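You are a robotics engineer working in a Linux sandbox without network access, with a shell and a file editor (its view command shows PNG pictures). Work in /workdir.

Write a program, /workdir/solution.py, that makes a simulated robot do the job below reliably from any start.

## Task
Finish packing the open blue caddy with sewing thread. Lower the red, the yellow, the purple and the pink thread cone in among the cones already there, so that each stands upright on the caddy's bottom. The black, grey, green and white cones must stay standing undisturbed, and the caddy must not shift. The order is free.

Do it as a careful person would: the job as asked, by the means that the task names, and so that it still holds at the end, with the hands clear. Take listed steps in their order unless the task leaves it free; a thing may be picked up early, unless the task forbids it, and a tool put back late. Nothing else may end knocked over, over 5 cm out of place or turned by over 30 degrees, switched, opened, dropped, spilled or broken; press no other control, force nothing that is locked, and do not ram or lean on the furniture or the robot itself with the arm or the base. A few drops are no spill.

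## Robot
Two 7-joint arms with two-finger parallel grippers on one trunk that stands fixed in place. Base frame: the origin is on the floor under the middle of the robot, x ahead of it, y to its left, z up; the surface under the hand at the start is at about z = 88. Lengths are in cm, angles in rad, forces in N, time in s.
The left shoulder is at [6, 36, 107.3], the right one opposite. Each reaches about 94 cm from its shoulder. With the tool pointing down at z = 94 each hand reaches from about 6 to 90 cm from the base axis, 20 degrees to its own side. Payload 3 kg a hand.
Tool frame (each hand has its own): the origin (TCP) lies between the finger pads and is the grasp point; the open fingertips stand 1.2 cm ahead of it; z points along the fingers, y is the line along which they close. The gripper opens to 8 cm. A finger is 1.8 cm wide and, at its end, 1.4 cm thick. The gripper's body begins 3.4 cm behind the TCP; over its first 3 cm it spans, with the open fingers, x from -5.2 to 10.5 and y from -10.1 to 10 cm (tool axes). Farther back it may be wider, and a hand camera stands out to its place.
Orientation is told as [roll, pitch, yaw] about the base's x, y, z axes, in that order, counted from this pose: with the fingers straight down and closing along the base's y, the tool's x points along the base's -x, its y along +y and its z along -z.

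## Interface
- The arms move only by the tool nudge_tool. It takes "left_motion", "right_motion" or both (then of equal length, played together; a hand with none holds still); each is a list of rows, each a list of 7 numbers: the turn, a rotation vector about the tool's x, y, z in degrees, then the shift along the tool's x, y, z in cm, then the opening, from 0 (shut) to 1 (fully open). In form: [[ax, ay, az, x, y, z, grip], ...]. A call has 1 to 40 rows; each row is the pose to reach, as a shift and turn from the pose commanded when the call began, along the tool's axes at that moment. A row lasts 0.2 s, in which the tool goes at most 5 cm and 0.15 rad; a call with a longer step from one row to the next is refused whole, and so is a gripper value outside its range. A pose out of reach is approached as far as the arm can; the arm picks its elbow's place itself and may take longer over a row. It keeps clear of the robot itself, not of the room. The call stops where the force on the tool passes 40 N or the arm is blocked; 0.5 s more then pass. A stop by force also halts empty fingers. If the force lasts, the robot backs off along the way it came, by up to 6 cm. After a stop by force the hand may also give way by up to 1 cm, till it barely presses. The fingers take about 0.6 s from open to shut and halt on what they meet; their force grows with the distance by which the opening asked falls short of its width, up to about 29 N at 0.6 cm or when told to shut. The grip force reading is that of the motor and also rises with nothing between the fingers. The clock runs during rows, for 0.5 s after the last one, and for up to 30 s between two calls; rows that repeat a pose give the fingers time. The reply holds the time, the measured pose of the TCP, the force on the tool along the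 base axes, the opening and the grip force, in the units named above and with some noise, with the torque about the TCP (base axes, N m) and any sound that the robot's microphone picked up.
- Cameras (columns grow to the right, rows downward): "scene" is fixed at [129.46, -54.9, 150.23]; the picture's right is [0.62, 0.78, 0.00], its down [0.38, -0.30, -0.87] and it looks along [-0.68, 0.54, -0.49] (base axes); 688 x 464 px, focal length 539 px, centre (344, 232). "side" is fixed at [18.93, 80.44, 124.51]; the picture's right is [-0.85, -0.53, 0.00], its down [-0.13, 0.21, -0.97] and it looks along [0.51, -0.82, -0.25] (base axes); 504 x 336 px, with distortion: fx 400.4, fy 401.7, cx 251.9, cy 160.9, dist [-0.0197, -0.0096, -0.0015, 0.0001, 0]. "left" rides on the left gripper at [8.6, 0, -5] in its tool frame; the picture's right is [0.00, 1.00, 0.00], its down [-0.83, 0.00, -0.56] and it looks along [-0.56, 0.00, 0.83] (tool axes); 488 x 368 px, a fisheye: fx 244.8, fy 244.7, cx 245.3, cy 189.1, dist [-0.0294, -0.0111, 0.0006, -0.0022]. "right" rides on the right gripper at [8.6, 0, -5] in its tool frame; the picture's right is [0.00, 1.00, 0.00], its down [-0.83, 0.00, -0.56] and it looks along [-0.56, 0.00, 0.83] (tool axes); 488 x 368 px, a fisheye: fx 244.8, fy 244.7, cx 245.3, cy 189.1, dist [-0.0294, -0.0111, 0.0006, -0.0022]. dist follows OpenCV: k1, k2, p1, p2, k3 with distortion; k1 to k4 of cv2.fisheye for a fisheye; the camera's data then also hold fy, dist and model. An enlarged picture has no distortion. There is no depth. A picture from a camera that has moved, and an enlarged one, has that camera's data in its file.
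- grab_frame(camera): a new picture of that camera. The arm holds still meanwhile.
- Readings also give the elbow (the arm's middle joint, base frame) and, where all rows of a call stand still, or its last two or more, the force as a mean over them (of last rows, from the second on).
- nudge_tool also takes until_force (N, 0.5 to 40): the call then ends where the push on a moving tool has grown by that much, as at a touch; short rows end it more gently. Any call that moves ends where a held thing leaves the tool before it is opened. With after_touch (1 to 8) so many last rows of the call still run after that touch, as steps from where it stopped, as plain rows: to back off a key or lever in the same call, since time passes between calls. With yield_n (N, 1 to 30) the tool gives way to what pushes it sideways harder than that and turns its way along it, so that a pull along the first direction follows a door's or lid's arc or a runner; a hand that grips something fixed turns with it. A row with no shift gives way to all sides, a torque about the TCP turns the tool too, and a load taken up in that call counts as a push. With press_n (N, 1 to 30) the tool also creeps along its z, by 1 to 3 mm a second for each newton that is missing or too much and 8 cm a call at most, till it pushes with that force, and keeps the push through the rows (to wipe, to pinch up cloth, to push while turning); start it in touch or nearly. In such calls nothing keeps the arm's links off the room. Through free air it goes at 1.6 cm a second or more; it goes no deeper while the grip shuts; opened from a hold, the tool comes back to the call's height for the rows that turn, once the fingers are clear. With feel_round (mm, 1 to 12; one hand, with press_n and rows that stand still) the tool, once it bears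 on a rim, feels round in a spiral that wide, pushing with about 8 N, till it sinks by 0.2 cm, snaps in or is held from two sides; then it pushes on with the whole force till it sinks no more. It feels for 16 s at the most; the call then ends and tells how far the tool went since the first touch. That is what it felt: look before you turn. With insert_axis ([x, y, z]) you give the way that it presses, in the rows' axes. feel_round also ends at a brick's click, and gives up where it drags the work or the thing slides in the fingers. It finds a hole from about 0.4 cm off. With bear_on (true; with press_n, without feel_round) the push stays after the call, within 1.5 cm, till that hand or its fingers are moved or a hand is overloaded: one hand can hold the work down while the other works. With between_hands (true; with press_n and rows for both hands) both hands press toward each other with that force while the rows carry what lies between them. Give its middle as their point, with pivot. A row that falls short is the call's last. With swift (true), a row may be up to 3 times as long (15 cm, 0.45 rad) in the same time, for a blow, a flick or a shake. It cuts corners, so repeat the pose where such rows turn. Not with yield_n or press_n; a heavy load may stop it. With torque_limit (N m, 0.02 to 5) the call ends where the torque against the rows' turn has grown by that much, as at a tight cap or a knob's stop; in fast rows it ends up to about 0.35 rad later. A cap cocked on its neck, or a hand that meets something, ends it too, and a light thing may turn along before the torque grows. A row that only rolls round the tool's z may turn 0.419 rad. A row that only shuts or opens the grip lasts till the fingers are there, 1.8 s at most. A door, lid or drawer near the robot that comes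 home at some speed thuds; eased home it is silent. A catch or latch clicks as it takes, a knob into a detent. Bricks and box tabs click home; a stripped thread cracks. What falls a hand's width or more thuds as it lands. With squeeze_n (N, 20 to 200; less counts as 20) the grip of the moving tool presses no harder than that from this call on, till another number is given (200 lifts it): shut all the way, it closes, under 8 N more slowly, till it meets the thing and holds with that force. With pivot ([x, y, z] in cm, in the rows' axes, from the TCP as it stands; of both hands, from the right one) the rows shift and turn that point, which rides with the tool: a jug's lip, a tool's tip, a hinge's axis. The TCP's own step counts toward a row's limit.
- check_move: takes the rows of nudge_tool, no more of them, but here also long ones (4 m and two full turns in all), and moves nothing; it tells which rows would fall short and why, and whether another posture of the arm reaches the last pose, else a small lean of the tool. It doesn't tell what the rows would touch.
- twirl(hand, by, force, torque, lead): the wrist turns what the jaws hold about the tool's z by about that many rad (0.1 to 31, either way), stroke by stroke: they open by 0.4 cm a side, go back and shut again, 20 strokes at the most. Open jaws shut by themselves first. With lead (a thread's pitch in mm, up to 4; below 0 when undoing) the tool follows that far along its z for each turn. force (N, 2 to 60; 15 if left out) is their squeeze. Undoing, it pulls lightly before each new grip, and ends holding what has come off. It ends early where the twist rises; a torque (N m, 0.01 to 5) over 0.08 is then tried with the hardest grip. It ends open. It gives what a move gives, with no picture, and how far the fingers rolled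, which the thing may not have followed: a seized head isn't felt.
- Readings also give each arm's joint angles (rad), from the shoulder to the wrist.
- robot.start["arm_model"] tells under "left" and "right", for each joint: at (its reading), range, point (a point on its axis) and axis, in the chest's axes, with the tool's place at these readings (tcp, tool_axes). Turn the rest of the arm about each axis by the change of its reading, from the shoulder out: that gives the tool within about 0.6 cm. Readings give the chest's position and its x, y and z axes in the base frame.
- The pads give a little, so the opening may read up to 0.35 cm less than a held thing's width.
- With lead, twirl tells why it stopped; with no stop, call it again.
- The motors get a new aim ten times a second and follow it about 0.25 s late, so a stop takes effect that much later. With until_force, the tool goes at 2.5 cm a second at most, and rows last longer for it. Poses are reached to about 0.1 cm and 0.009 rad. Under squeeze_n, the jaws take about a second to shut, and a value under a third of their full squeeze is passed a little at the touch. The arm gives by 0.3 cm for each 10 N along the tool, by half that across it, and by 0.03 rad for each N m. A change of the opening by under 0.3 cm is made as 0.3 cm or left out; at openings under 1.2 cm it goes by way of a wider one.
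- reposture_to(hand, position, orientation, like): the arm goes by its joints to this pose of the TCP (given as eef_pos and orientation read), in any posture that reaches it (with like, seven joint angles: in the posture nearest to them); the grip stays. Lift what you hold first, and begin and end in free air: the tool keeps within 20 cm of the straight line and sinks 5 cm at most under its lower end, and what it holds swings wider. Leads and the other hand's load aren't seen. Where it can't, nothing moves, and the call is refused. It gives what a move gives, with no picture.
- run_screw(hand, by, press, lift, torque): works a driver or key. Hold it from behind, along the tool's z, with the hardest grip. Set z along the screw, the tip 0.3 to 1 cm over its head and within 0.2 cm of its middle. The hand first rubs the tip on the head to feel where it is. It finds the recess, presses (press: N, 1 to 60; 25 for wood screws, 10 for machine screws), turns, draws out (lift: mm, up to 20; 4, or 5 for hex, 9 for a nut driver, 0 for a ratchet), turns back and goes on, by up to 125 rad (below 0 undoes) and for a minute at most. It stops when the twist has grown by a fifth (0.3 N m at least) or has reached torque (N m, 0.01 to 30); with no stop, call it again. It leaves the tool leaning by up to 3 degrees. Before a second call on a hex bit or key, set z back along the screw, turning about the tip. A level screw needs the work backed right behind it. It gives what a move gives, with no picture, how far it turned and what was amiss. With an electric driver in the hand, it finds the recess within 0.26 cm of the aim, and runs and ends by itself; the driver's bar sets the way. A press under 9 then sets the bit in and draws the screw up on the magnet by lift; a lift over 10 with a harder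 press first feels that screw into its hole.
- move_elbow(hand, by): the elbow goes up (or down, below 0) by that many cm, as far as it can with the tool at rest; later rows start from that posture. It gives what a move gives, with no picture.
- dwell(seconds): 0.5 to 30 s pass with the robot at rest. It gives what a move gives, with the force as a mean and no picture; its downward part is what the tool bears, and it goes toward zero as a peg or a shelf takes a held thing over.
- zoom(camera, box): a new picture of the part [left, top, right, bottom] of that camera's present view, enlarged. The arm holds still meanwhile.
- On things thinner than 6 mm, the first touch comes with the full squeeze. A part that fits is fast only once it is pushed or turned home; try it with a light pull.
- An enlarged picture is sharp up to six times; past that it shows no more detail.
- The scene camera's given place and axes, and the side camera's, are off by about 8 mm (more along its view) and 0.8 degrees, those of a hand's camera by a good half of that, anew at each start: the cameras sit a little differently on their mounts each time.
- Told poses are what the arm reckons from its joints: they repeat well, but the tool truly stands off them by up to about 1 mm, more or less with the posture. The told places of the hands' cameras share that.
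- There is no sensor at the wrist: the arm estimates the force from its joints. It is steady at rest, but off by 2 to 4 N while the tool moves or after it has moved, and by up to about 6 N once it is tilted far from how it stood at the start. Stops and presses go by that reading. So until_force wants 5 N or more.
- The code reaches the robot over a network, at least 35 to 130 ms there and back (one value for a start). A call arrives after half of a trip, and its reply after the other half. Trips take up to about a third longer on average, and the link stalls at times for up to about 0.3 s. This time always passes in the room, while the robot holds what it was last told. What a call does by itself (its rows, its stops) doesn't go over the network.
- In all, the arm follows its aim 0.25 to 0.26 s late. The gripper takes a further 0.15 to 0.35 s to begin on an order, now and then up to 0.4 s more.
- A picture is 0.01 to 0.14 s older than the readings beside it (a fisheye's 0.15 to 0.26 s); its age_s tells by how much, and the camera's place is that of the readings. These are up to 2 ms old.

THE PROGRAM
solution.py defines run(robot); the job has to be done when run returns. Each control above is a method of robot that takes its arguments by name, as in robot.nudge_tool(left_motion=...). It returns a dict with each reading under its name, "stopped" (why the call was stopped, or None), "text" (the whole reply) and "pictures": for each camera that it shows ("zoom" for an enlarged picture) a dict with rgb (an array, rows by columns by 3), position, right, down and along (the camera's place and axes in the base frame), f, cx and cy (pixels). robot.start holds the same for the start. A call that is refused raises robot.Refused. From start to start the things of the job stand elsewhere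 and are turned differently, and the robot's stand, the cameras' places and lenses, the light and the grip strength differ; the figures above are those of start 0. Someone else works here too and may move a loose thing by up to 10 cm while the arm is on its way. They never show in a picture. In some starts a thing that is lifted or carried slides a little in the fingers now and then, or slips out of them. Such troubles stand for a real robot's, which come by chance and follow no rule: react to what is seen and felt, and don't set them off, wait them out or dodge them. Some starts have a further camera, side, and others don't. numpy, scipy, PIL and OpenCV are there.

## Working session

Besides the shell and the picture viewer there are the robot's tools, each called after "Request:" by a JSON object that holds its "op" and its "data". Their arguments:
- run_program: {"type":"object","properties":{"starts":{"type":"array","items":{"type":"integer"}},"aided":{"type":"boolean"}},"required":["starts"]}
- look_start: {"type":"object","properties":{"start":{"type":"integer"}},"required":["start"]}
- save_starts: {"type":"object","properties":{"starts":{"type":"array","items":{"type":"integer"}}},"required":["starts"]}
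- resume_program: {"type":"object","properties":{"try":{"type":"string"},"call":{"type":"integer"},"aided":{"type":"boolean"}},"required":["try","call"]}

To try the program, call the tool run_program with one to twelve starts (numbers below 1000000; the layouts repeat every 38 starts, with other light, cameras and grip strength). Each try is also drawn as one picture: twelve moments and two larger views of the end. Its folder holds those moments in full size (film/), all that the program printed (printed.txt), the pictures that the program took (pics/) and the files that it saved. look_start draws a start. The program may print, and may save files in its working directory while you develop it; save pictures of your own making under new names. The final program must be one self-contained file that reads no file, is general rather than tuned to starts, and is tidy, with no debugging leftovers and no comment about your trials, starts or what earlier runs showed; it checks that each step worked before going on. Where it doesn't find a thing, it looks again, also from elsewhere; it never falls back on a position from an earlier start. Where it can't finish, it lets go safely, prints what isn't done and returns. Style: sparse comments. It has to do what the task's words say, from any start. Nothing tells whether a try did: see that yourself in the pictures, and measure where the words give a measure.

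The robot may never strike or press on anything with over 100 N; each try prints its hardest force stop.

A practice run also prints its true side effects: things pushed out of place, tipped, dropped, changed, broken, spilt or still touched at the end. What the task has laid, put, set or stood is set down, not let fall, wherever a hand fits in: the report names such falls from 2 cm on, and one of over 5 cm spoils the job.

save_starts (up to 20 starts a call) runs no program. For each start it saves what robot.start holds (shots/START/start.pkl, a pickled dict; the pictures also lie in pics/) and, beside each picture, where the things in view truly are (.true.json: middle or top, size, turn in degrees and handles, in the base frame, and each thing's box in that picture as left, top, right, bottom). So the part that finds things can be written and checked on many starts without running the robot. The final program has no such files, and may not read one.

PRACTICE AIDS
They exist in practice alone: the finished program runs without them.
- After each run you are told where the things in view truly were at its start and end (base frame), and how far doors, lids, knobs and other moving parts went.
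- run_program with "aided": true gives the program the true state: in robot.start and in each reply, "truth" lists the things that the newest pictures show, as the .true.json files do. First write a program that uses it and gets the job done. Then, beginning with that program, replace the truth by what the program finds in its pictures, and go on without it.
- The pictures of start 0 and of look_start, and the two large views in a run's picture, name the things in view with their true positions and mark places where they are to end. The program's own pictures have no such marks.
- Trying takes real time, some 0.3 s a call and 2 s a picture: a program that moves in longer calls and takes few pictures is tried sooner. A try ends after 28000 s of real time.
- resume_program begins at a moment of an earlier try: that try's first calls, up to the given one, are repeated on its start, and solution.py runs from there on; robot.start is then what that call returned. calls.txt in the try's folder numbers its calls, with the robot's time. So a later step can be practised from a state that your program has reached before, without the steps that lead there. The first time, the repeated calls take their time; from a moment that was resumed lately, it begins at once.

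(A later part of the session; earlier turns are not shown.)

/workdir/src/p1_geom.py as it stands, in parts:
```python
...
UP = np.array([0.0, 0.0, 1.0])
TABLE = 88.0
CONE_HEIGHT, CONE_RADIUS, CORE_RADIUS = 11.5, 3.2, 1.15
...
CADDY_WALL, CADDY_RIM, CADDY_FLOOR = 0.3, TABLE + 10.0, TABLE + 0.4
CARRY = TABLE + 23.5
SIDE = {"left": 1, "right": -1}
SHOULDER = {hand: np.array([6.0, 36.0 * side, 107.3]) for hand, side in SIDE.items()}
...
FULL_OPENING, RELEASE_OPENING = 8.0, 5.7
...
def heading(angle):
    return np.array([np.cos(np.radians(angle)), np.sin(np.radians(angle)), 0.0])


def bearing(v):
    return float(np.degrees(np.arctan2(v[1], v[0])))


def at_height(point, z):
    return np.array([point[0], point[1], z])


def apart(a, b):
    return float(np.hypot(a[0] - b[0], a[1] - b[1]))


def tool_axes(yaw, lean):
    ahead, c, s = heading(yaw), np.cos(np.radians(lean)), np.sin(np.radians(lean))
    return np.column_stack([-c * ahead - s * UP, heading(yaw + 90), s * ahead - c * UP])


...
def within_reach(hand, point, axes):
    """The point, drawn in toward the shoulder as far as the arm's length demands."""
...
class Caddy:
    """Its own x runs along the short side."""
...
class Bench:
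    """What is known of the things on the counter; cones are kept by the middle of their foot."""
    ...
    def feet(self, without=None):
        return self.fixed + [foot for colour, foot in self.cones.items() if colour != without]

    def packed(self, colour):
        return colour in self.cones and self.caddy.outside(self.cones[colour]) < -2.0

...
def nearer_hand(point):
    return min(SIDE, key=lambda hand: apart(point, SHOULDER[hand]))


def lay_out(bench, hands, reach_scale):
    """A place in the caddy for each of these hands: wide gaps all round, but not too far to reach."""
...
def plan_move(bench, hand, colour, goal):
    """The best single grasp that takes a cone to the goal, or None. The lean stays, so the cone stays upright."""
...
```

```bash
cd /workdir; cat > src/p3_arm.py <<'E'


# ---------------------------------------------------------------- the arms

class Arm:
    def __init__(self, robot, hand):
        self.robot, self.hand = robot, hand
        self.reply = robot.start
        self.grip = min(1.0, self.opening / FULL_OPENING)
        self.aim_point, self.aim_axes = self.point, self.axes
        _, pitch, yaw = np.degrees(robot.start[hand + "_orientation"])
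        self.yaw, self.lean = yaw, -pitch

    @property
    def point(self):
        return np.array(self.reply[self.hand + "_eef_pos"], float)

    @property
    def axes(self):
        return Rotation.from_euler("xyz", self.reply[self.hand + "_orientation"]).as_matrix() @ tool_axes(0, 0)

    @property
    def opening(self):
        return self.reply[self.hand + "_opening"]

    def play(self, poses, **options):
        """Run through (point, axes) poses; returns why the call was stopped, or None."""
        rows = [[*Rotation.from_matrix(self.aim_axes.T @ axes).as_rotvec(degrees=True).tolist(),
                 *((point - self.aim_point) @ self.aim_axes).tolist(), self.grip] for point, axes in poses]
        self.reply = self.robot.nudge_tool(**{self.hand + "_motion": rows}, **options)
        point, axes = poses[-1]
        # Rows count from the commanded pose, which the readings only scatter about.
        trust = 1.0 if self.reply["stopped"] or np.linalg.norm(self.point - point) > 0.5 else 0.25
        self.aim_point = point + trust * (self.point - point)
        self.aim_axes = Rotation.from_rotvec(trust * Rotation.from_matrix(self.axes @ axes.T).as_rotvec()).as_matrix() @ axes
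        if trust == 1.0:
            yaw = bearing(self.axes[:, 1]) - 90
            self.yaw += (yaw - self.yaw + 180) % 360 - 180
            self.lean = float(np.degrees(np.arctan2(self.axes[:, 2] @ heading(yaw), -self.axes[2, 2])))
        return self.reply["stopped"]

    def move(self, point, yaw=None, lean=None, step=3.5, **options):
        """Go straight to a pose, easing in and out, at no more than step cm a row."""
        begin = np.r_[self.aim_point, self.yaw, self.lean]
        end = np.r_[point, self.yaw if yaw is None else yaw, self.lean if lean is None else lean]
        turn = np.linalg.norm((end - begin)[3:])
        count = int(np.ceil(max(np.linalg.norm((end - begin)[:3]) / step, turn / 7.0))) + 2
        if count > 36 or turn > 160:
            middle = (begin + end) / 2
            return (self.move(middle[:3], *middle[3:], step, **options)
                    or self.move(end[:3], *end[3:], step, **options))
        pace = np.minimum(np.minimum(np.arange(count), np.arange(count)[::-1]) + 1, 3)
        poses = []
        for state in begin + np.outer(np.cumsum(pace) / pace.sum(), end - begin):
            axes = tool_axes(*state[3:])
            poses.append((within_reach(self.hand, state[:3], axes), axes))
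        self.yaw, self.lean = end[3:]
        return self.play(poses + poses[-1:], **options)

    def set_opening(self, opening):
        self.grip = float(opening / FULL_OPENING)
        return self.play([(self.aim_point, self.aim_axes)])

    def rise(self, z=CARRY, step=2.5):
        return self.move(at_height(self.aim_point, z), step=step) if self.aim_point[2] < z - 0.3 else None
E
cat > src/aided.py <<'E'

import pickle
class Job:
    def __init__(s,robot):
        s.robot=robot; s.arms={h:Arm(robot,h) for h in SIDE}; s.bench=Bench(); s.n=0; s.truth=robot.start['truth']
    def cones(s,r): return [t for t in r['truth'] if t['name']=='thread cone']
    def snap(s,arm,tag):
        r=s.robot.grab_frame(camera=arm.hand); s.n+=1
        pickle.dump(dict(pic=r['pictures'][arm.hand],truth=r['truth'],hand=arm.hand,tag=tag,point=arm.point,axes=arm.axes,opening=arm.opening),open(f'{s.n:03d}_{tag}.pkl','wb'))
        return r
    def near(s,r,p):
        return min(s.cones(r),key=lambda t:apart(t['centre'],p))
    def log(s,arm,what,p=None):
        t=s.near(arm.reply,arm.point if p is None else p)
        print(f"  {arm.reply['time']:.1f} {what:8s} tcp{arm.point} y{arm.yaw:.0f} l{arm.lean:.0f} op{arm.opening} rel{(np.array(t['centre'])-arm.point).round(2)} cone{t['centre']} tilt{t['tilt']} q4 {arm.reply[arm.hand+'_joint angles'][3]} q6 {arm.reply[arm.hand+'_joint angles'][5]} {(arm.reply['stopped'] or '')[:75]}")
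    def park(s,arm):
        arm.rise(); arm.move(np.array([58,SIDE[arm.hand]*36.,124.]),0,12)
    def caddy_view(s,arm,tag):
        c=s.bench.caddy.centre; az=bearing(c-SHOULDER[arm.hand]); yaw=az-SIDE[arm.hand]*165
        R=tool_axes(yaw,-30); arm.move(at_height(c,124)-R@[8.6,0,-5],yaw,-30); s.snap(arm,tag)
    def run(s):
        b=s.bench; T={}
        for arm in s.arms.values(): s.park(arm)
        for arm in s.arms.values():
            for t in s.cones(s.snap(arm,'survey')): T[tuple(t['centre'])]=t
        b.fixed=[at_height(c,CADDY_FLOOR) for c in T if c[2]>94]; c=np.mean(b.fixed,0); b.caddy=Caddy(c[0],c[1],0)
        b.cones={n:p for n,p in zip('ABCD',sorted([at_height(c,TABLE) for c in T if c[2]<94],key=lambda p:-p[1]))}
        for arm in s.arms.values():
            az=bearing(c-SHOULDER[arm.hand])
            for turn,lean in ((0,0),(85,0)):
                yaw=az-SIDE[arm.hand]*turn; R=tool_axes(yaw,lean)
                arm.move(at_height(c,122)-R@[8.6,0,-5]-14*heading(yaw),yaw,lean); s.snap(arm,'calib')
            s.caddy_view(arm,'calib'); s.park(arm)
        last=None
        for k in range(10):
            todo=[c for c in b.cones if not b.packed(c)]
            if not todo: break
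            hands=[nearer_hand(b.cones[c]) for c in todo]
            spots=lay_out(b,hands,95)
            i=max(range(len(todo)),key=lambda i:apart(spots[i],SHOULDER[hands[i]]))
            plans=[p for p in (plan_move(b,hands[i],c,spots[i]) for c,h in zip(todo,hands) if h==hands[i]) if p]
            if not plans: print('NOPLAN'); break
            p=max(plans,key=lambda p:p.score); print(p)
            arm=s.arms[p.hand]
            if last and last is not arm: s.park(last)
            last=arm
            if s.one(arm,p)=='fallen': print('FALLEN'); s.snap(arm,'fallen'); break
        s.park(last)
    def check(s,arm,p,tag):
        b=s.bench; r=s.snap(arm,tag)
        others=[f for f in b.feet(p.colour)]
        c=[t for t in s.cones(r) if min(apart(t['centre'],f) for f in others)>2]
        t=min(c,key=lambda t:apart(t['centre'],b.cones[p.colour]))
        d=apart(t['centre'],b.cones[p.colour]); b.cones[p.colour]=at_height(t['centre'],t['foot_top_z'][0])
        if d>.5: print('MOVED',tag,round(d,1),t['centre'],t['tilt'],arm.point)
        return d<.5,t
    def one(s,arm,p):
        b=s.bench; foot=b.cones[p.colour]; g=foot+(CONE_HEIGHT-p.depth)*UP
        arm.rise(); arm.set_opening(8)
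        arm.move(at_height(g,CARRY+1),p.pick_yaw,p.lean); s.log(arm,'above')
        if not s.check(arm,p,'above')[0]: return
        arm.move(at_height(g,TABLE+14.3),step=2); s.log(arm,'near')
        if not s.check(arm,p,'near')[0]: arm.rise(); return
        arm.move(g,step=1,until_force=8); s.log(arm,'around')
        if not s.check(arm,p,'around')[0]: arm.rise(); return
        arm.set_opening(0); s.log(arm,'shut'); s.snap(arm,'shut')
        def lost():
            print('LOST',arm.reply['text'][:0]); arm.set_opening(8); s.robot.dwell(seconds=1.5); arm.rise()
            return 'fallen' if s.check(arm,p,'lost')[1]['tilt']>10 else None
        st=arm.rise(step=1.5); s.log(arm,'lifted')
        if st: return lost()
        g=p.goal+(CONE_HEIGHT-p.depth)*UP
        st=arm.move(at_height(g,CARRY),p.place_yaw,step=2.5); s.log(arm,'carried')
        if st: return lost()
        s.snap(arm,'held')
        st=arm.move(g+2*UP,step=1.2); s.log(arm,'low')
        if st: return lost()
        st=arm.move(g-.8*UP,step=.25,until_force=6); s.log(arm,'down')
        arm.set_opening(RELEASE_OPENING); s.log(arm,'open'); print('   off goal',(np.array(s.near(arm.reply,g)['centre'])-g)[:2].round(2))
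        arm.rise(step=1.5); arm.set_opening(8)
        b.cones[p.colour]=p.goal
        s.caddy_view(arm,'packed'); b.cones[p.colour]=at_height(s.near(arm.reply,g)['centre'],CADDY_FLOOR)
def run(robot):
    np.set_printoptions(suppress=True,precision=2)
    Job(robot).run()
E
cat src/p1_geom.py src/p3_arm.py src/aided.py > solution.py
```

```text
(no output)
```

Request:
{"op": "run_program", "data": {"starts": [6,2], "aided": true}}

```text
start 6: the program ran to its end; ended at 223 s after 107 calls; force stops 0; side effects: none; picture: runs/006_start6/film.png
truly, at the start (base frame, cm): thread cone middle [61.2, 16.9, 93.7], turned -173.0 degrees; room caddy top [75.0, -6.5, 88.3], turned -90.0 degrees; thread cone middle [83.8, 27.3, 93.7], turned -140.0 degrees; thread cone middle [63.7, -34.0, 93.7], turned 49.0 degrees; thread cone middle [79.8, -36.4, 93.7], turned -85.0 degrees; thread cone middle [81.5, 4.0, 94.1], turned 180.0 degrees; thread cone middle [81.5, -17.0, 94.1], turned 180.0 degrees; thread cone middle [68.5, 4.0, 94.1], turned 180.0 degrees; thread cone middle [68.5, -17.0, 94.1], turned 180.0 degrees; laundry list pad middle [68.0, -48.0, 88.4], turned -86.0 degrees; room caddy middle [75.0, -6.5, 93.0], turned -90.0 degrees; film sleeve middle [75.0, 45.0, 88.0], its own corners [[85.0, 58.0, 88.0], [65.0, 58.0, 88.0], [65.0, 32.0, 88.0], [85.0, 32.0, 88.0]], 100% lying open; bag sealer timer dial middle [96.8, 30.0, 91.2], turned to -80.0 degrees (shut -80.0, open 80.0); ink pad middle [74.0, -66.0, 88.6], turned -90.0 degrees
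truly, at the end (base frame, cm): thread cone middle [74.7, -1.4, 94.1], turned -167.0 degrees; room caddy top [75.0, -6.5, 88.3], turned -90.0 degrees; thread cone middle [69.2, -7.1, 94.1], turned -158.0 degrees; thread cone middle [75.1, -12.4, 94.1], turned 62.0 degrees; thread cone middle [80.7, -6.5, 94.1], turned -47.0 degrees; thread cone middle [81.5, 4.0, 94.1], turned 180.0 degrees; thread cone middle [81.5, -17.0, 94.1], turned 180.0 degrees; thread cone middle [68.5, 4.0, 94.1], turned 180.0 degrees; thread cone middle [68.5, -17.0, 94.1], turned 180.0 degrees; laundry list pad middle [68.0, -48.0, 88.4], turned -86.0 degrees; film sleeve middle [75.0, 45.0, 88.0], its own corners [[85.0, 58.0, 88.0], [65.0, 58.0, 88.0], [65.0, 32.0, 88.0], [85.0, 32.0, 88.0]], 100% lying open
truly, parts that move: bag sealer timer dial turns from -80 (shut) to 80 (open) degrees: -80 at the start, -80 to -80 on the way, -80 at the end; ticket printer power switch turns from 0 (shut) to 24 (open) degrees: -0 at the start, -0 to -0 on the way, -0 at the end; ticket printer print key slides from 0 (shut) to 3 (open) mm: -0 at the start, -0 to -0 on the way, -0 at the end; tickets drawer slides from 0 (shut) to 390 (open) mm: 0 at the start, 0 to 0 on the way, 0 at the end; bag sealer arm turns from 0 (shut) to 18 (open) degrees: -0 at the start, -0 to -0 on the way, -0 at the end
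-0.05 -8.64] cone[83.8, 27.3, 93.7] tilt0 q4 1.176 q6 1.079 
  141.7 around   tcp[83.72 27.32 97.16] y-6 l10 op7.99 rel[ 0.08 -0.02 -3.46] cone[83.8, 27.3, 93.7] tilt0 q4 1.251 q6 0.965 
  143.5 shut     tcp[83.72 27.33 97.17] y-6 l10 op4.92 rel[ 0.08 -0.03 -3.37] cone[83.8, 27.3, 93.8] tilt0 q4 1.251 q6 0.963 
  146.8 lifted   tcp[ 83.74  27.27 111.55] y-6 l10 op4.92 rel[ 0.06 -0.07 -3.45] cone[83.8, 27.2, 108.1] tilt0 q4 0.946 q6 1.306 
  151.0 carried  tcp[ 69.1   -7.12 111.44] y-24 l10 op4.92 rel[ 0.1  -0.08 -3.44] cone[69.2, -7.2, 108.0] tilt0 q4 1.108 q6 1.253 
  154.2 low      tcp[69.09 -7.12 99.51] y-24 l10 op4.92 rel[ 0.11 -0.08 -3.41] cone[69.2, -7.2, 96.1] tilt0 q4 1.34 q6 0.981 
  157.3 down     tcp[69.13 -7.04 97.59] y-25 l10 op4.92 rel[ 0.07 -0.06 -3.39] cone[69.2, -7.1, 94.2] tilt0 q4 1.361 q6 0.942 stopped in row 13 (left hand): the force on the tool changed by as much as 
  158.8 open     tcp[69.13 -7.05 97.59] y-25 l10 op5.74 rel[ 0.07 -0.05 -3.49] cone[69.2, -7.1, 94.1] tilt0 q4 1.361 q6 0.941 
   off goal [ 0.19 -0.03]
Plan(score=np.float64(0.9158535395286036), hand='right', colour='C', goal=array([ 75.1 , -12.39,  88.4 ]), lean=0, depth=2.4, pick_yaw=1.9851941038027636, place_yaw=18.86441552785178)
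  182.2 above    tcp[ 63.74 -33.99 112.46] y2 l0 op7.99 rel[ -0.04  -0.01 -18.76] cone[63.7, -34.0, 93.7] tilt0 q4 1.854 q6 1.234 
  184.7 near     tcp[ 63.62 -34.   102.31] y2 l0 op7.99 rel[ 0.08  0.   -8.61] cone[63.7, -34.0, 93.7] tilt0 q4 2.025 q6 0.988 
  187.8 around   tcp[ 63.68 -34.02  97.06] y2 l0 op7.99 rel[ 0.02  0.02 -3.36] cone[63.7, -34.0, 93.7] tilt0 q4 2.075 q6 0.869 
  189.9 shut     tcp[ 63.67 -34.03  97.07] y2 l0 op4.96 rel[ 0.03  0.03 -3.27] cone[63.7, -34.0, 93.8] tilt0 q4 2.08 q6 0.862 
  193.2 lifted   tcp[ 63.66 -33.97 111.52] y2 l0 op4.85 rel[ 0.04 -0.03 -3.52] cone[63.7, -34.0, 108.0] tilt1 q4 1.88 q6 1.203 
  196.4 carried  tcp[ 75.04 -12.36 111.48] y19 l0 op4.85 rel[ 0.06 -0.04 -3.58] cone[75.1, -12.4, 107.9] tilt1 q4 1.052 q6 1.482 
  199.7 low      tcp[ 75.07 -12.4   99.58] y19 l0 op4.74 rel[ 0.03  0.   -4.08] cone[75.1, -12.4, 95.5] tilt1 q4 1.314 q6 1.199 
  202.1 down     tcp[ 75.13 -12.36  98.28] y19 l-0 op4.74 rel[-0.03 -0.04 -4.08] cone[75.1, -12.4, 94.2] tilt0 q4 1.328 q6 1.171 stopped in row 9 (right hand): the force on the tool changed by as much as 
  203.3 open     tcp[ 75.12 -12.36  98.28] y19 l-0 op5.74 rel[-0.02 -0.04 -4.18] cone[75.1, -12.4, 94.1] tilt0 q4 1.33 q6 1.171 
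   off goal [-0.   -0.01]

start 2: the program ran to its end; ended at 252 s after 123 calls; force stops 0; side effects: none; picture: runs/006_start2/film.png
truly, at the start (base frame, cm): thread cone middle [56.2, 23.7, 93.7], turned -127.0 degrees; room caddy top [83.5, 3.0, 88.3], turned -90.0 degrees; thread cone middle [89.1, 44.1, 93.7], turned 78.0 degrees; thread cone middle [57.9, -20.5, 93.7], turned -59.0 degrees; thread cone middle [76.6, -17.6, 93.7], turned 153.0 degrees; thread cone middle [90.0, 13.5, 94.1], turned 180.0 degrees; thread cone middle [90.0, -7.5, 94.1], turned 180.0 degrees; thread cone middle [77.0, 13.5, 94.1], turned 180.0 degrees; thread cone middle [77.0, -7.5, 94.1], turned 180.0 degrees; laundry list pad middle [68.0, -43.0, 88.4], turned -86.0 degrees; film sleeve middle [75.0, 50.0, 88.0], its own corners [[85.0, 63.0, 88.0], [65.0, 63.0, 88.0], [65.0, 37.0, 88.0], [85.0, 37.0, 88.0]], 100% lying open; room caddy middle [83.5, 3.0, 93.0], turned -90.0 degrees
truly, at the end (base frame, cm): thread cone middle [89.1, 3.3, 94.1], turned -116.0 degrees; room caddy top [83.5, 3.0, 88.3], turned -90.0 degrees; thread cone middle [83.5, 8.9, 94.1], turned 64.0 degrees; thread cone middle [83.6, -2.7, 94.1], turned -82.0 degrees; thread cone middle [77.7, 3.1, 94.1], turned 127.0 degrees; thread cone middle [90.0, 13.5, 94.1], turned 180.0 degrees; thread cone middle [90.0, -7.5, 94.1], turned 180.0 degrees; thread cone middle [77.0, 13.5, 94.1], turned 180.0 degrees; thread cone middle [77.0, -7.5, 94.1], turned 180.0 degrees; laundry list pad middle [68.0, -43.0, 88.4], turned -86.0 degrees; film sleeve middle [75.0, 50.0, 88.0], its own corners [[85.0, 63.0, 88.0], [65.0, 63.0, 88.0], [65.0, 37.0, 88.0], [85.0, 37.0,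 88.0]], 100% lying open
truly, parts that move: bag sealer timer dial turns from -80 (shut) to 80 (open) degrees: -80 at the start, -80 to -80 on the way, -80 at the end; tickets drawer slides from 0 (shut) to 390 (open) mm: 0 at the start, 0 to 0 on the way, 0 at the end; bag sealer arm turns from 0 (shut) to 18 (open) degrees: -0 at the start, -0 to -0 on the way, -0 at the end
y6 l15 op8.01 rel[ 0.05  0.01 -8.51] cone[89.1, 44.1, 93.7] tilt0 q4 0.819 q6 1.136 
  168.6 around   tcp[89.08 44.17 97.07] y6 l15 op8.01 rel[ 0.02 -0.07 -3.37] cone[89.1, 44.1, 93.7] tilt0 q4 0.913 q6 1.028 
  170.4 shut     tcp[89.07 44.12 97.03] y6 l15 op4.9 rel[ 0.03  0.08 -3.23] cone[89.1, 44.2, 93.8] tilt0 q4 0.927 q6 1.016 
  173.7 lifted   tcp[ 87.3   43.92 111.41] y6 l15 op4.9 rel[ 0.    0.08 -3.21] cone[87.3, 44.0, 108.2] tilt0 q4 0.744 q6 1.297 
  177.8 carried  tcp[ 83.11   8.9  111.4 ] y-9 l15 op4.9 rel[ 0.09  0.1  -3.3 ] cone[83.2, 9.0, 108.1] tilt0 q4 0.702 q6 1.332 
  181.1 low      tcp[83.43  8.82 99.39] y-9 l15 op4.9 rel[ 0.07  0.08 -3.29] cone[83.5, 8.9, 96.1] tilt0 q4 1.026 q6 1.033 
  184.2 down     tcp[83.47  8.78 97.42] y-9 l15 op4.9 rel[ 0.03  0.12 -3.22] cone[83.5, 8.9, 94.2] tilt0 q4 1.049 q6 0.993 stopped in row 13 (left hand): the force on the tool changed by as much as 
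  185.7 open     tcp[83.47  8.78 97.41] y-9 l15 op5.71 rel[ 0.03  0.12 -3.31] cone[83.5, 8.9, 94.1] tilt0 q4 1.049 q6 0.993 
   off goal [0.12 0.07]
Plan(score=np.float64(0.7024503720716884), hand='right', colour='C', goal=array([77.72,  3.04, 88.4 ]), lean=10, depth=2.4, pick_yaw=54.60765849364907, place_yaw=28.564274246013994)
  210.3 above    tcp[ 76.68 -17.58 112.57] y55 l10 op7.98 rel[ -0.08  -0.02 -18.87] cone[76.6, -17.6, 93.7] tilt0 q4 1.26 q6 1.267 
  212.8 near     tcp[ 76.68 -17.62 102.37] y55 l10 op7.98 rel[-0.08  0.02 -8.67] cone[76.6, -17.6, 93.7] tilt0 q4 1.457 q6 1.033 
  215.9 around   tcp[ 76.64 -17.63  97.13] y55 l10 op7.98 rel[-0.04  0.03 -3.43] cone[76.6, -17.6, 93.7] tilt0 q4 1.513 q6 0.93 
  217.9 shut     tcp[ 76.64 -17.59  97.14] y55 l10 op4.98 rel[-0.04 -0.11 -3.34] cone[76.6, -17.7, 93.8] tilt0 q4 1.515 q6 0.93 
  221.2 lifted   tcp[ 76.56 -17.57 111.51] y55 l10 op4.98 rel[ 0.04 -0.03 -3.41] cone[76.6, -17.6, 108.1] tilt0 q4 1.295 q6 1.236 
  224.1 carried  tcp[ 76.04   2.11 111.6 ] y29 l10 op4.98 rel[ 0.06 -0.01 -3.4 ] cone[76.1, 2.1, 108.2] tilt0 q4 0.737 q6 1.395 
  227.6 low      tcp[77.75  3.05 99.57] y29 l10 op4.98 rel[ 0.05 -0.05 -3.37] cone[77.8, 3.0, 96.2] tilt1 q4 0.902 q6 1.154 
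  230.7 down     tcp[77.69  3.1  97.53] y28 l10 op4.98 rel[ 0.01  0.   -3.33] cone[77.7, 3.1, 94.2] tilt0 q4 0.941 q6 1.107 stopped in row 12 (right hand): the force on the tool changed by as much as
  231.8 open     tcp[77.69  3.1  97.52] y28 l10 op5.66 rel[ 0.01  0.   -3.42] cone[77.7, 3.1, 94.1] tilt0 q4 0.941 q6 1.107 
   off goal [-0.02  0.06]
```

```bash
cd /workdir; for d in $(ls -d runs/* | tail -2); do echo $d; cut -c1-220 $d/printed.txt; done
```

```text
runs/006_start2
Plan(score=np.float64(0.4467771364249966), hand='left', colour='B', goal=array([89.09,  3.25, 88.4 ]), lean=40, depth=2.4, pick_yaw=-13.767377400576265, place_yaw=-1.5148891447128676)
  49.5 above    tcp[ 56.22  23.71 112.45] y-14 l40 op8.01 rel[ -0.02  -0.01 -18.75] cone[56.2, 23.7, 93.7] tilt0 q4 2.594 q6 0.225 
  52.0 near     tcp[ 56.21  23.72 102.25] y-14 l40 op8.01 rel[-0.01 -0.02 -8.55] cone[56.2, 23.7, 93.7] tilt0 q4 2.693 q6 -0.112 
  55.1 around   tcp[56.22 23.67 97.14] y-14 l40 op8.01 rel[-0.02  0.03 -3.44] cone[56.2, 23.7, 93.7] tilt0 q4 2.716 q6 -0.279 
  56.8 shut     tcp[56.22 23.69 97.13] y-14 l40 op4.9 rel[-0.02  0.01 -3.33] cone[56.2, 23.7, 93.8] tilt0 q4 2.716 q6 -0.279 
  58.4 lifted   tcp[ 56.19  23.73 103.03] y-14 l40 op2.72 rel[-0.19 -1.13 -9.33] cone[56.0, 22.6, 93.7] tilt0 q4 2.697 q6 -0.086 stopped in row 6 (left hand): the held thing left the tool; the commanded p
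LOST 
MOVED lost 1.1 [56.0, 22.6, 93.7] 0 [ 56.17  23.78 111.48]
Plan(score=np.float64(0.4467771364246469), hand='left', colour='B', goal=array([89.09,  3.25, 88.4 ]), lean=40, depth=2.4, pick_yaw=-15.002716020768625, place_yaw=-1.5148891447128676)
  67.4 above    tcp[ 56.03  22.62 112.44] y-15 l40 op7.95 rel[ -0.03  -0.02 -18.74] cone[56.0, 22.6, 93.7] tilt0 q4 2.599 q6 0.209 
  69.9 near     tcp[ 55.99  22.6  102.31] y-15 l40 op7.95 rel[ 0.01  0.   -8.61] cone[56.0, 22.6, 93.7] tilt0 q4 2.698 q6 -0.108 
  73.0 around   tcp[56.02 22.61 97.12] y-15 l40 op7.95 rel[-0.02 -0.01 -3.42] cone[56.0, 22.6, 93.7] tilt0 q4 2.714 q6 -0.276 
  74.8 shut     tcp[56.01 22.63 97.14] y-15 l40 op4.9 rel[-0.01 -0.03 -3.34] cone[56.0, 22.6, 93.8] tilt0 q4 2.714 q6 -0.278 
  78.1 lifted   tcp[ 56.01  22.6  111.55] y-15 l40 op4.9 rel[-0.01  0.   -3.35] cone[56.0, 22.6, 108.2] tilt0 q4 2.611 q6 0.183 
  82.4 carried  tcp[ 88.95   3.2  111.39] y-2 l40 op4.9 rel[ 0.05  0.   -3.39] cone[89.0, 3.2, 108.0] tilt1 q4 0.686 q6 0.878 
  85.7 low      tcp[89.1   3.22 99.38] y-2 l40 op4.9 rel[ 0.   -0.02 -3.38] cone[89.1, 3.2, 96.0] tilt1 q4 0.901 q6 0.634 
  88.7 down     tcp[89.12  3.24 97.59] y-2 l40 op4.9 rel[-0.02 -0.04 -3.39] cone[89.1, 3.2, 94.2] tilt0 q4 0.906 q6 0.606 stopped in row 12 (left hand): the force on the tool changed by as much as 
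  90.2 open     tcp[89.12  3.23 97.58] y-2 l40 op5.71 rel[-0.02  0.07 -3.48] cone[89.1, 3.3, 94.1] tilt0 q4 0.906 q6 0.606 
   off goal [0.01 0.05]
Plan(score=np.float64(0.6504258632378166), hand='right', colour='D', goal=array([83.5 , -2.65, 88.4 ]), lean=-20, depth=2.4, pick_yaw=196.6283211125534, place_yaw=173.28072488484145)
  121.1 above    tcp[ 57.93 -20.45 112.5 ] y197 l-20 op8.01 rel[ -0.03  -0.05 -18.8 ] cone[57.9, -20.5, 93.7] tilt0 q4 2.29 q6 0.721 
  123.6 near     tcp[ 57.86 -20.45 102.31] y197 l-20 op8.01 rel[ 0.04 -0.05 -8.61] cone[57.9, -20.5, 93.7] tilt0 q4 2.429 q6 0.449 
  126.8 around   tcp[ 57.86 -20.52  97.07] y197 l-20 op8.01 rel[ 0.04  0.02 -3.37] cone[57.9, -20.5, 93.7] tilt0 q4 2.464 q6 0.319 
  128.7 shut     tcp[ 57.84 -20.5   97.08] y197 l-20 op4.98 rel[ 0.06 -0.1  -3.28] cone[57.9, -20.6, 93.8] tilt0 q4 2.464 q6 0.319 
  132.0 lifted   tcp[ 57.85 -20.58 111.45] y197 l-20 op4.98 rel[ 0.05 -0.02 -3.35] cone[57.9, -20.6, 108.1] tilt0 q4 2.304 q6 0.707 
  135.8 carried  tcp[ 81.91  -3.34 111.57] y173 l-20 op4.98 rel[ 0.09 -0.06 -3.27] cone[82.0, -3.4, 108.3] tilt0 q4 0.724 q6 1.246 
  139.2 low      tcp[83.5  -2.63 99.55] y173 l-20 op4.98 rel[ 0.1  -0.07 -3.35] cone[83.6, -2.7, 96.2] tilt0 q4 0.866 q6 1.018 
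  142.4 down     tcp[83.52 -2.68 97.49] y173 l-20 op4.98 rel[ 0.08 -0.02 -3.29] cone[83.6, -2.7, 94.2] tilt0 q4 0.901 q6 0.974 stopped in row 13 (right hand): the force on the tool changed by as much as
  143.6 open     tcp[83.52 -2.68 97.48] y173 l-20 op5.66 rel[ 0.08 -0.02 -3.38] cone[83.6, -2.7, 94.1] tilt0 q4 0.901 q6 0.974 
   off goal [ 0.1  -0.05]
Plan(score=np.float64(0.4872692280910075), hand='left', colour='A', goal=array([83.38,  8.83, 88.4 ]), lean=15, depth=2.4, pick_yaw=5.567200352645194, place_yaw=-9.34954213081738)
  163.1 above    tcp[ 86.95  43.9  112.43] y6 l15 op8.01 rel[  2.15   0.2  -18.73] cone[89.1, 44.1, 93.7] tilt0 q4 0.731 q6 1.321 
  165.5 near     tcp[ 89.05  44.09 102.21] y6 l15 op8.01 rel[ 0.05  0.01 -8.51] cone[89.1, 44.1, 93.7] tilt0 q4 0.819 q6 1.136 
  168.6 around   tcp[89.08 44.17 97.07] y6 l15 op8.01 rel[ 0.02 -0.07 -3.37] cone[89.1, 44.1, 93.7] tilt0 q4 0.913 q6 1.028 
  170.4 shut     tcp[89.07 44.12 97.03] y6 l15 op4.9 rel[ 0.03  0.08 -3.23] cone[89.1, 44.2, 93.8] tilt0 q4 0.927 q6 1.016 
  173.7 lifted   tcp[ 87.3   43.92 111.41] y6 l15 op4.9 rel[ 0.    0.08 -3.21] cone[87.3, 44.0, 108.2] tilt0 q4 0.744 q6 1.297 
  177.8 carried  tcp[ 83.11   8.9  111.4 ] y-9 l15 op4.9 rel[ 0.09  0.1  -3.3 ] cone[83.2, 9.0, 108.1] tilt0 q4 0.702 q6 1.332 
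  181.1 low      tcp[83.43  8.82 99.39] y-9 l15 op4.9 rel[ 0.07  0.08 -3.29] cone[83.5, 8.9, 96.1] tilt0 q4 1.026 q6 1.033 
  184.2 down     tcp[83.47  8.78 97.42] y-9 l15 op4.9 rel[ 0.03  0.12 -3.22] cone[83.5, 8.9, 94.2] tilt0 q4 1.049 q6 0.993 stopped in row 13 (left hand): the force on the tool changed by as much as 
  185.7 open     tcp[83.47  8.78 97.41] y-9 l15 op5.71 rel[ 0.03  0.12 -3.31] cone[83.5, 8.9, 94.1] tilt0 q4 1.049 q6 0.993 
   off goal [0.12 0.07]
Plan(score=np.float64(0.7024503720716884), hand='right', colour='C', goal=array([77.72,  3.04, 88.4 ]), lean=10, depth=2.4, pick_yaw=54.60765849364907, place_yaw=28.564274246013994)
  210.3 above    tcp[ 76.68 -17.58 112.57] y55 l10 op7.98 rel[ -0.08  -0.02 -18.87] cone[76.6, -17.6, 93.7] tilt0 q4 1.26 q6 1.267 
  212.8 near     tcp[ 76.68 -17.62 102.37] y55 l10 op7.98 rel[-0.08  0.02 -8.67] cone[76.6, -17.6, 93.7] tilt0 q4 1.457 q6 1.033 
  215.9 around   tcp[ 76.64 -17.63  97.13] y55 l10 op7.98 rel[-0.04  0.03 -3.43] cone[76.6, -17.6, 93.7] tilt0 q4 1.513 q6 0.93 
  217.9 shut     tcp[ 76.64 -17.59  97.14] y55 l10 op4.98 rel[-0.04 -0.11 -3.34] cone[76.6, -17.7, 93.8] tilt0 q4 1.515 q6 0.93 
  221.2 lifted   tcp[ 76.56 -17.57 111.51] y55 l10 op4.98 rel[ 0.04 -0.03 -3.41] cone[76.6, -17.6, 108.1] tilt0 q4 1.295 q6 1.236 
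  224.1 carried  tcp[ 76.04   2.11 111.6 ] y29 l10 op4.98 rel[ 0.06 -0.01 -3.4 ] cone[76.1, 2.1, 108.2] tilt0 q4 0.737 q6 1.395 
  227.6 low      tcp[77.75  3.05 99.57] y29 l10 op4.98 rel[ 0.05 -0.05 -3.37] cone[77.8, 3.0, 96.2] tilt1 q4 0.902 q6 1.154 
  230.7 down     tcp[77.69  3.1  97.53] y28 l10 op4.98 rel[ 0.01  0.   -3.33] cone[77.7, 3.1, 94.2] tilt0 q4 0.941 q6 1.107 stopped in row 12 (right hand): the force on the tool changed by as much as
  231.8 open     tcp[77.69  3.1  97.52] y28 l10 op5.66 rel[ 0.01  0.   -3.42] cone[77.7, 3.1, 94.1] tilt0 q4 0.941 q6 1.107 
   off goal [-0.02  0.06]
runs/006_start6
Plan(score=np.float64(0.9610184877353406), hand='right', colour='D', goal=array([80.86, -6.5 , 88.4 ]), lean=5, depth=2.4, pick_yaw=-0.3105431895058954, place_yaw=36.50735710600414)
  49.7 above    tcp[ 79.77 -36.43 112.42] y-0 l5 op7.99 rel[  0.03   0.03 -18.72] cone[79.8, -36.4, 93.7] tilt0 q4 1.14 q6 1.346 
  52.1 near     tcp[ 79.83 -36.42 102.27] y-0 l5 op7.99 rel[-0.03  0.02 -8.57] cone[79.8, -36.4, 93.7] tilt0 q4 1.36 q6 1.103 
  55.3 around   tcp[ 79.87 -36.42  97.11] y-0 l5 op7.99 rel[-0.07  0.02 -3.41] cone[79.8, -36.4, 93.7] tilt0 q4 1.419 q6 0.998 
  57.1 shut     tcp[ 79.87 -36.44  97.13] y-0 l5 op4.96 rel[-0.07  0.04 -3.33] cone[79.8, -36.4, 93.8] tilt0 q4 1.419 q6 0.998 
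  60.4 lifted   tcp[ 79.82 -36.38 111.54] y-0 l5 op4.85 rel[-0.02 -0.02 -3.94] cone[79.8, -36.4, 107.6] tilt1 q4 1.164 q6 1.323 
  63.9 carried  tcp[ 78.24  -7.56 111.49] y37 l5 op4.85 rel[-0.04 -0.04 -3.89] cone[78.2, -7.6, 107.6] tilt1 q4 0.735 q6 1.506 
  67.4 low      tcp[80.86 -6.52 99.49] y37 l5 op4.85 rel[-0.06  0.02 -3.89] cone[80.8, -6.5, 95.6] tilt1 q4 0.794 q6 1.307 
  70.0 down     tcp[80.8  -6.49 98.11] y36 l5 op4.85 rel[ 0.   -0.01 -3.91] cone[80.8, -6.5, 94.2] tilt1 q4 0.838 q6 1.267 stopped in row 10 (right hand): the force on the tool changed by as much as
  71.2 open     tcp[80.8  -6.49 98.11] y36 l5 op5.74 rel[-0.1  -0.01 -4.01] cone[80.7, -6.5, 94.1] tilt0 q4 0.838 q6 1.267 
   off goal [-0.16  0.  ]
Plan(score=np.float64(1.0691859746119425), hand='left', colour='B', goal=array([74.97, -0.79, 88.4 ]), lean=0, depth=2.4, pick_yaw=-19.08636166892973, place_yaw=-13.073647602509023)
  93.4 above    tcp[ 61.18  16.88 112.46] y-19 l0 op7.99 rel[  0.02   0.02 -18.76] cone[61.2, 16.9, 93.7] tilt0 q4 1.831 q6 1.236 
  95.9 near     tcp[ 61.24  16.87 102.33] y-19 l0 op7.99 rel[-0.04  0.03 -8.63] cone[61.2, 16.9, 93.7] tilt0 q4 1.995 q6 0.995 
  99.0 around   tcp[61.19 16.85 97.1 ] y-19 l0 op7.99 rel[ 0.01  0.05 -3.4 ] cone[61.2, 16.9, 93.7] tilt0 q4 2.049 q6 0.874 
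  101.0 shut     tcp[61.21 16.93 97.19] y-19 l0 op4.18 rel[-0.11 -0.33 -3.39] cone[61.1, 16.6, 93.8] tilt1 q4 2.054 q6 0.866 
  104.3 lifted   tcp[ 61.15  16.9  111.48] y-19 l0 op4.03 rel[-0.15 -0.4  -3.78] cone[61.0, 16.5, 107.7] tilt1 q4 1.859 q6 1.203 
  107.3 carried  tcp[ 72.68   0.36 111.55] y-13 l0 op3.89 rel[-0.18 -0.46 -4.35] cone[72.5, -0.1, 107.2] tilt1 q4 0.735 q6 1.6 
  110.8 low      tcp[74.94 -0.86 99.54] y-13 l0 op3.89 rel[-0.14 -0.54 -4.34] cone[74.8, -1.4, 95.2] tilt1 q4 0.86 q6 1.372 
  113.0 down     tcp[74.94 -0.82 98.56] y-13 l0 op3.89 rel[-0.14 -0.48 -4.36] cone[74.8, -1.3, 94.2] tilt1 q4 0.888 q6 1.344 stopped in row 8 (left hand): the force on the tool changed by as much as w
  114.2 open     tcp[74.94 -0.82 98.56] y-13 l0 op5.7 rel[-0.24 -0.58 -4.46] cone[74.7, -1.4, 94.1] tilt0 q4 0.888 q6 1.344 
   off goal [-0.27 -0.61]
Plan(score=np.float64(0.8921270372754574), hand='left', colour='A', goal=array([69.01, -7.07, 88.4 ]), lean=10, depth=2.4, pick_yaw=-6.3806034894647405, place_yaw=-24.353116796228775)
  136.1 above    tcp[ 83.7   27.31 112.59] y-6 l10 op7.99 rel[  0.1   -0.01 -18.89] cone[83.8, 27.3, 93.7] tilt0 q4 0.895 q6 1.347 
  138.6 near     tcp[ 83.76  27.35 102.34] y-6 l10 op7.99 rel[ 0.04 -0.05 -8.64] cone[83.8, 27.3, 93.7] tilt0 q4 1.176 q6 1.079 
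  141.7 around   tcp[83.72 27.32 97.16] y-6 l10 op7.99 rel[ 0.08 -0.02 -3.46] cone[83.8, 27.3, 93.7] tilt0 q4 1.251 q6 0.965 
  143.5 shut     tcp[83.72 27.33 97.17] y-6 l10 op4.92 rel[ 0.08 -0.03 -3.37] cone[83.8, 27.3, 93.8] tilt0 q4 1.251 q6 0.963 
  146.8 lifted   tcp[ 83.74  27.27 111.55] y-6 l10 op4.92 rel[ 0.06 -0.07 -3.45] cone[83.8, 27.2, 108.1] tilt0 q4 0.946 q6 1.306 
  151.0 carried  tcp[ 69.1   -7.12 111.44] y-24 l10 op4.92 rel[ 0.1  -0.08 -3.44] cone[69.2, -7.2, 108.0] tilt0 q4 1.108 q6 1.253 
  154.2 low      tcp[69.09 -7.12 99.51] y-24 l10 op4.92 rel[ 0.11 -0.08 -3.41] cone[69.2, -7.2, 96.1] tilt0 q4 1.34 q6 0.981 
  157.3 down     tcp[69.13 -7.04 97.59] y-25 l10 op4.92 rel[ 0.07 -0.06 -3.39] cone[69.2, -7.1, 94.2] tilt0 q4 1.361 q6 0.942 stopped in row 13 (left hand): the force on the tool changed by as much as 
  158.8 open     tcp[69.13 -7.05 97.59] y-25 l10 op5.74 rel[ 0.07 -0.05 -3.49] cone[69.2, -7.1, 94.1] tilt0 q4 1.361 q6 0.941 
   off goal [ 0.19 -0.03]
Plan(score=np.float64(0.9158535395286036), hand='right', colour='C', goal=array([ 75.1 , -12.39,  88.4 ]), lean=0, depth=2.4, pick_yaw=1.9851941038027636, place_yaw=18.86441552785178)
  182.2 above    tcp[ 63.74 -33.99 112.46] y2 l0 op7.99 rel[ -0.04  -0.01 -18.76] cone[63.7, -34.0, 93.7] tilt0 q4 1.854 q6 1.234 
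  184.7 near     tcp[ 63.62 -34.   102.31] y2 l0 op7.99 rel[ 0.08  0.   -8.61] cone[63.7, -34.0, 93.7] tilt0 q4 2.025 q6 0.988 
  187.8 around   tcp[ 63.68 -34.02  97.06] y2 l0 op7.99 rel[ 0.02  0.02 -3.36] cone[63.7, -34.0, 93.7] tilt0 q4 2.075 q6 0.869 
  189.9 shut     tcp[ 63.67 -34.03  97.07] y2 l0 op4.96 rel[ 0.03  0.03 -3.27] cone[63.7, -34.0, 93.8] tilt0 q4 2.08 q6 0.862 
  193.2 lifted   tcp[ 63.66 -33.97 111.52] y2 l0 op4.85 rel[ 0.04 -0.03 -3.52] cone[63.7, -34.0, 108.0] tilt1 q4 1.88 q6 1.203 
  196.4 carried  tcp[ 75.04 -12.36 111.48] y19 l0 op4.85 rel[ 0.06 -0.04 -3.58] cone[75.1, -12.4, 107.9] tilt1 q4 1.052 q6 1.482 
  199.7 low      tcp[ 75.07 -12.4   99.58] y19 l0 op4.74 rel[ 0.03  0.   -4.08] cone[75.1, -12.4, 95.5] tilt1 q4 1.314 q6 1.199 
  202.1 down     tcp[ 75.13 -12.36  98.28] y19 l-0 op4.74 rel[-0.03 -0.04 -4.08] cone[75.1, -12.4, 94.2] tilt0 q4 1.328 q6 1.171 stopped in row 9 (right hand): the force on the tool changed by as much as 
  203.3 open     tcp[ 75.12 -12.36  98.28] y19 l-0 op5.74 rel[-0.02 -0.04 -4.18] cone[75.1, -12.4, 94.1] tilt0 q4 1.33 q6 1.171 
   off goal [-0.   -0.01]
```

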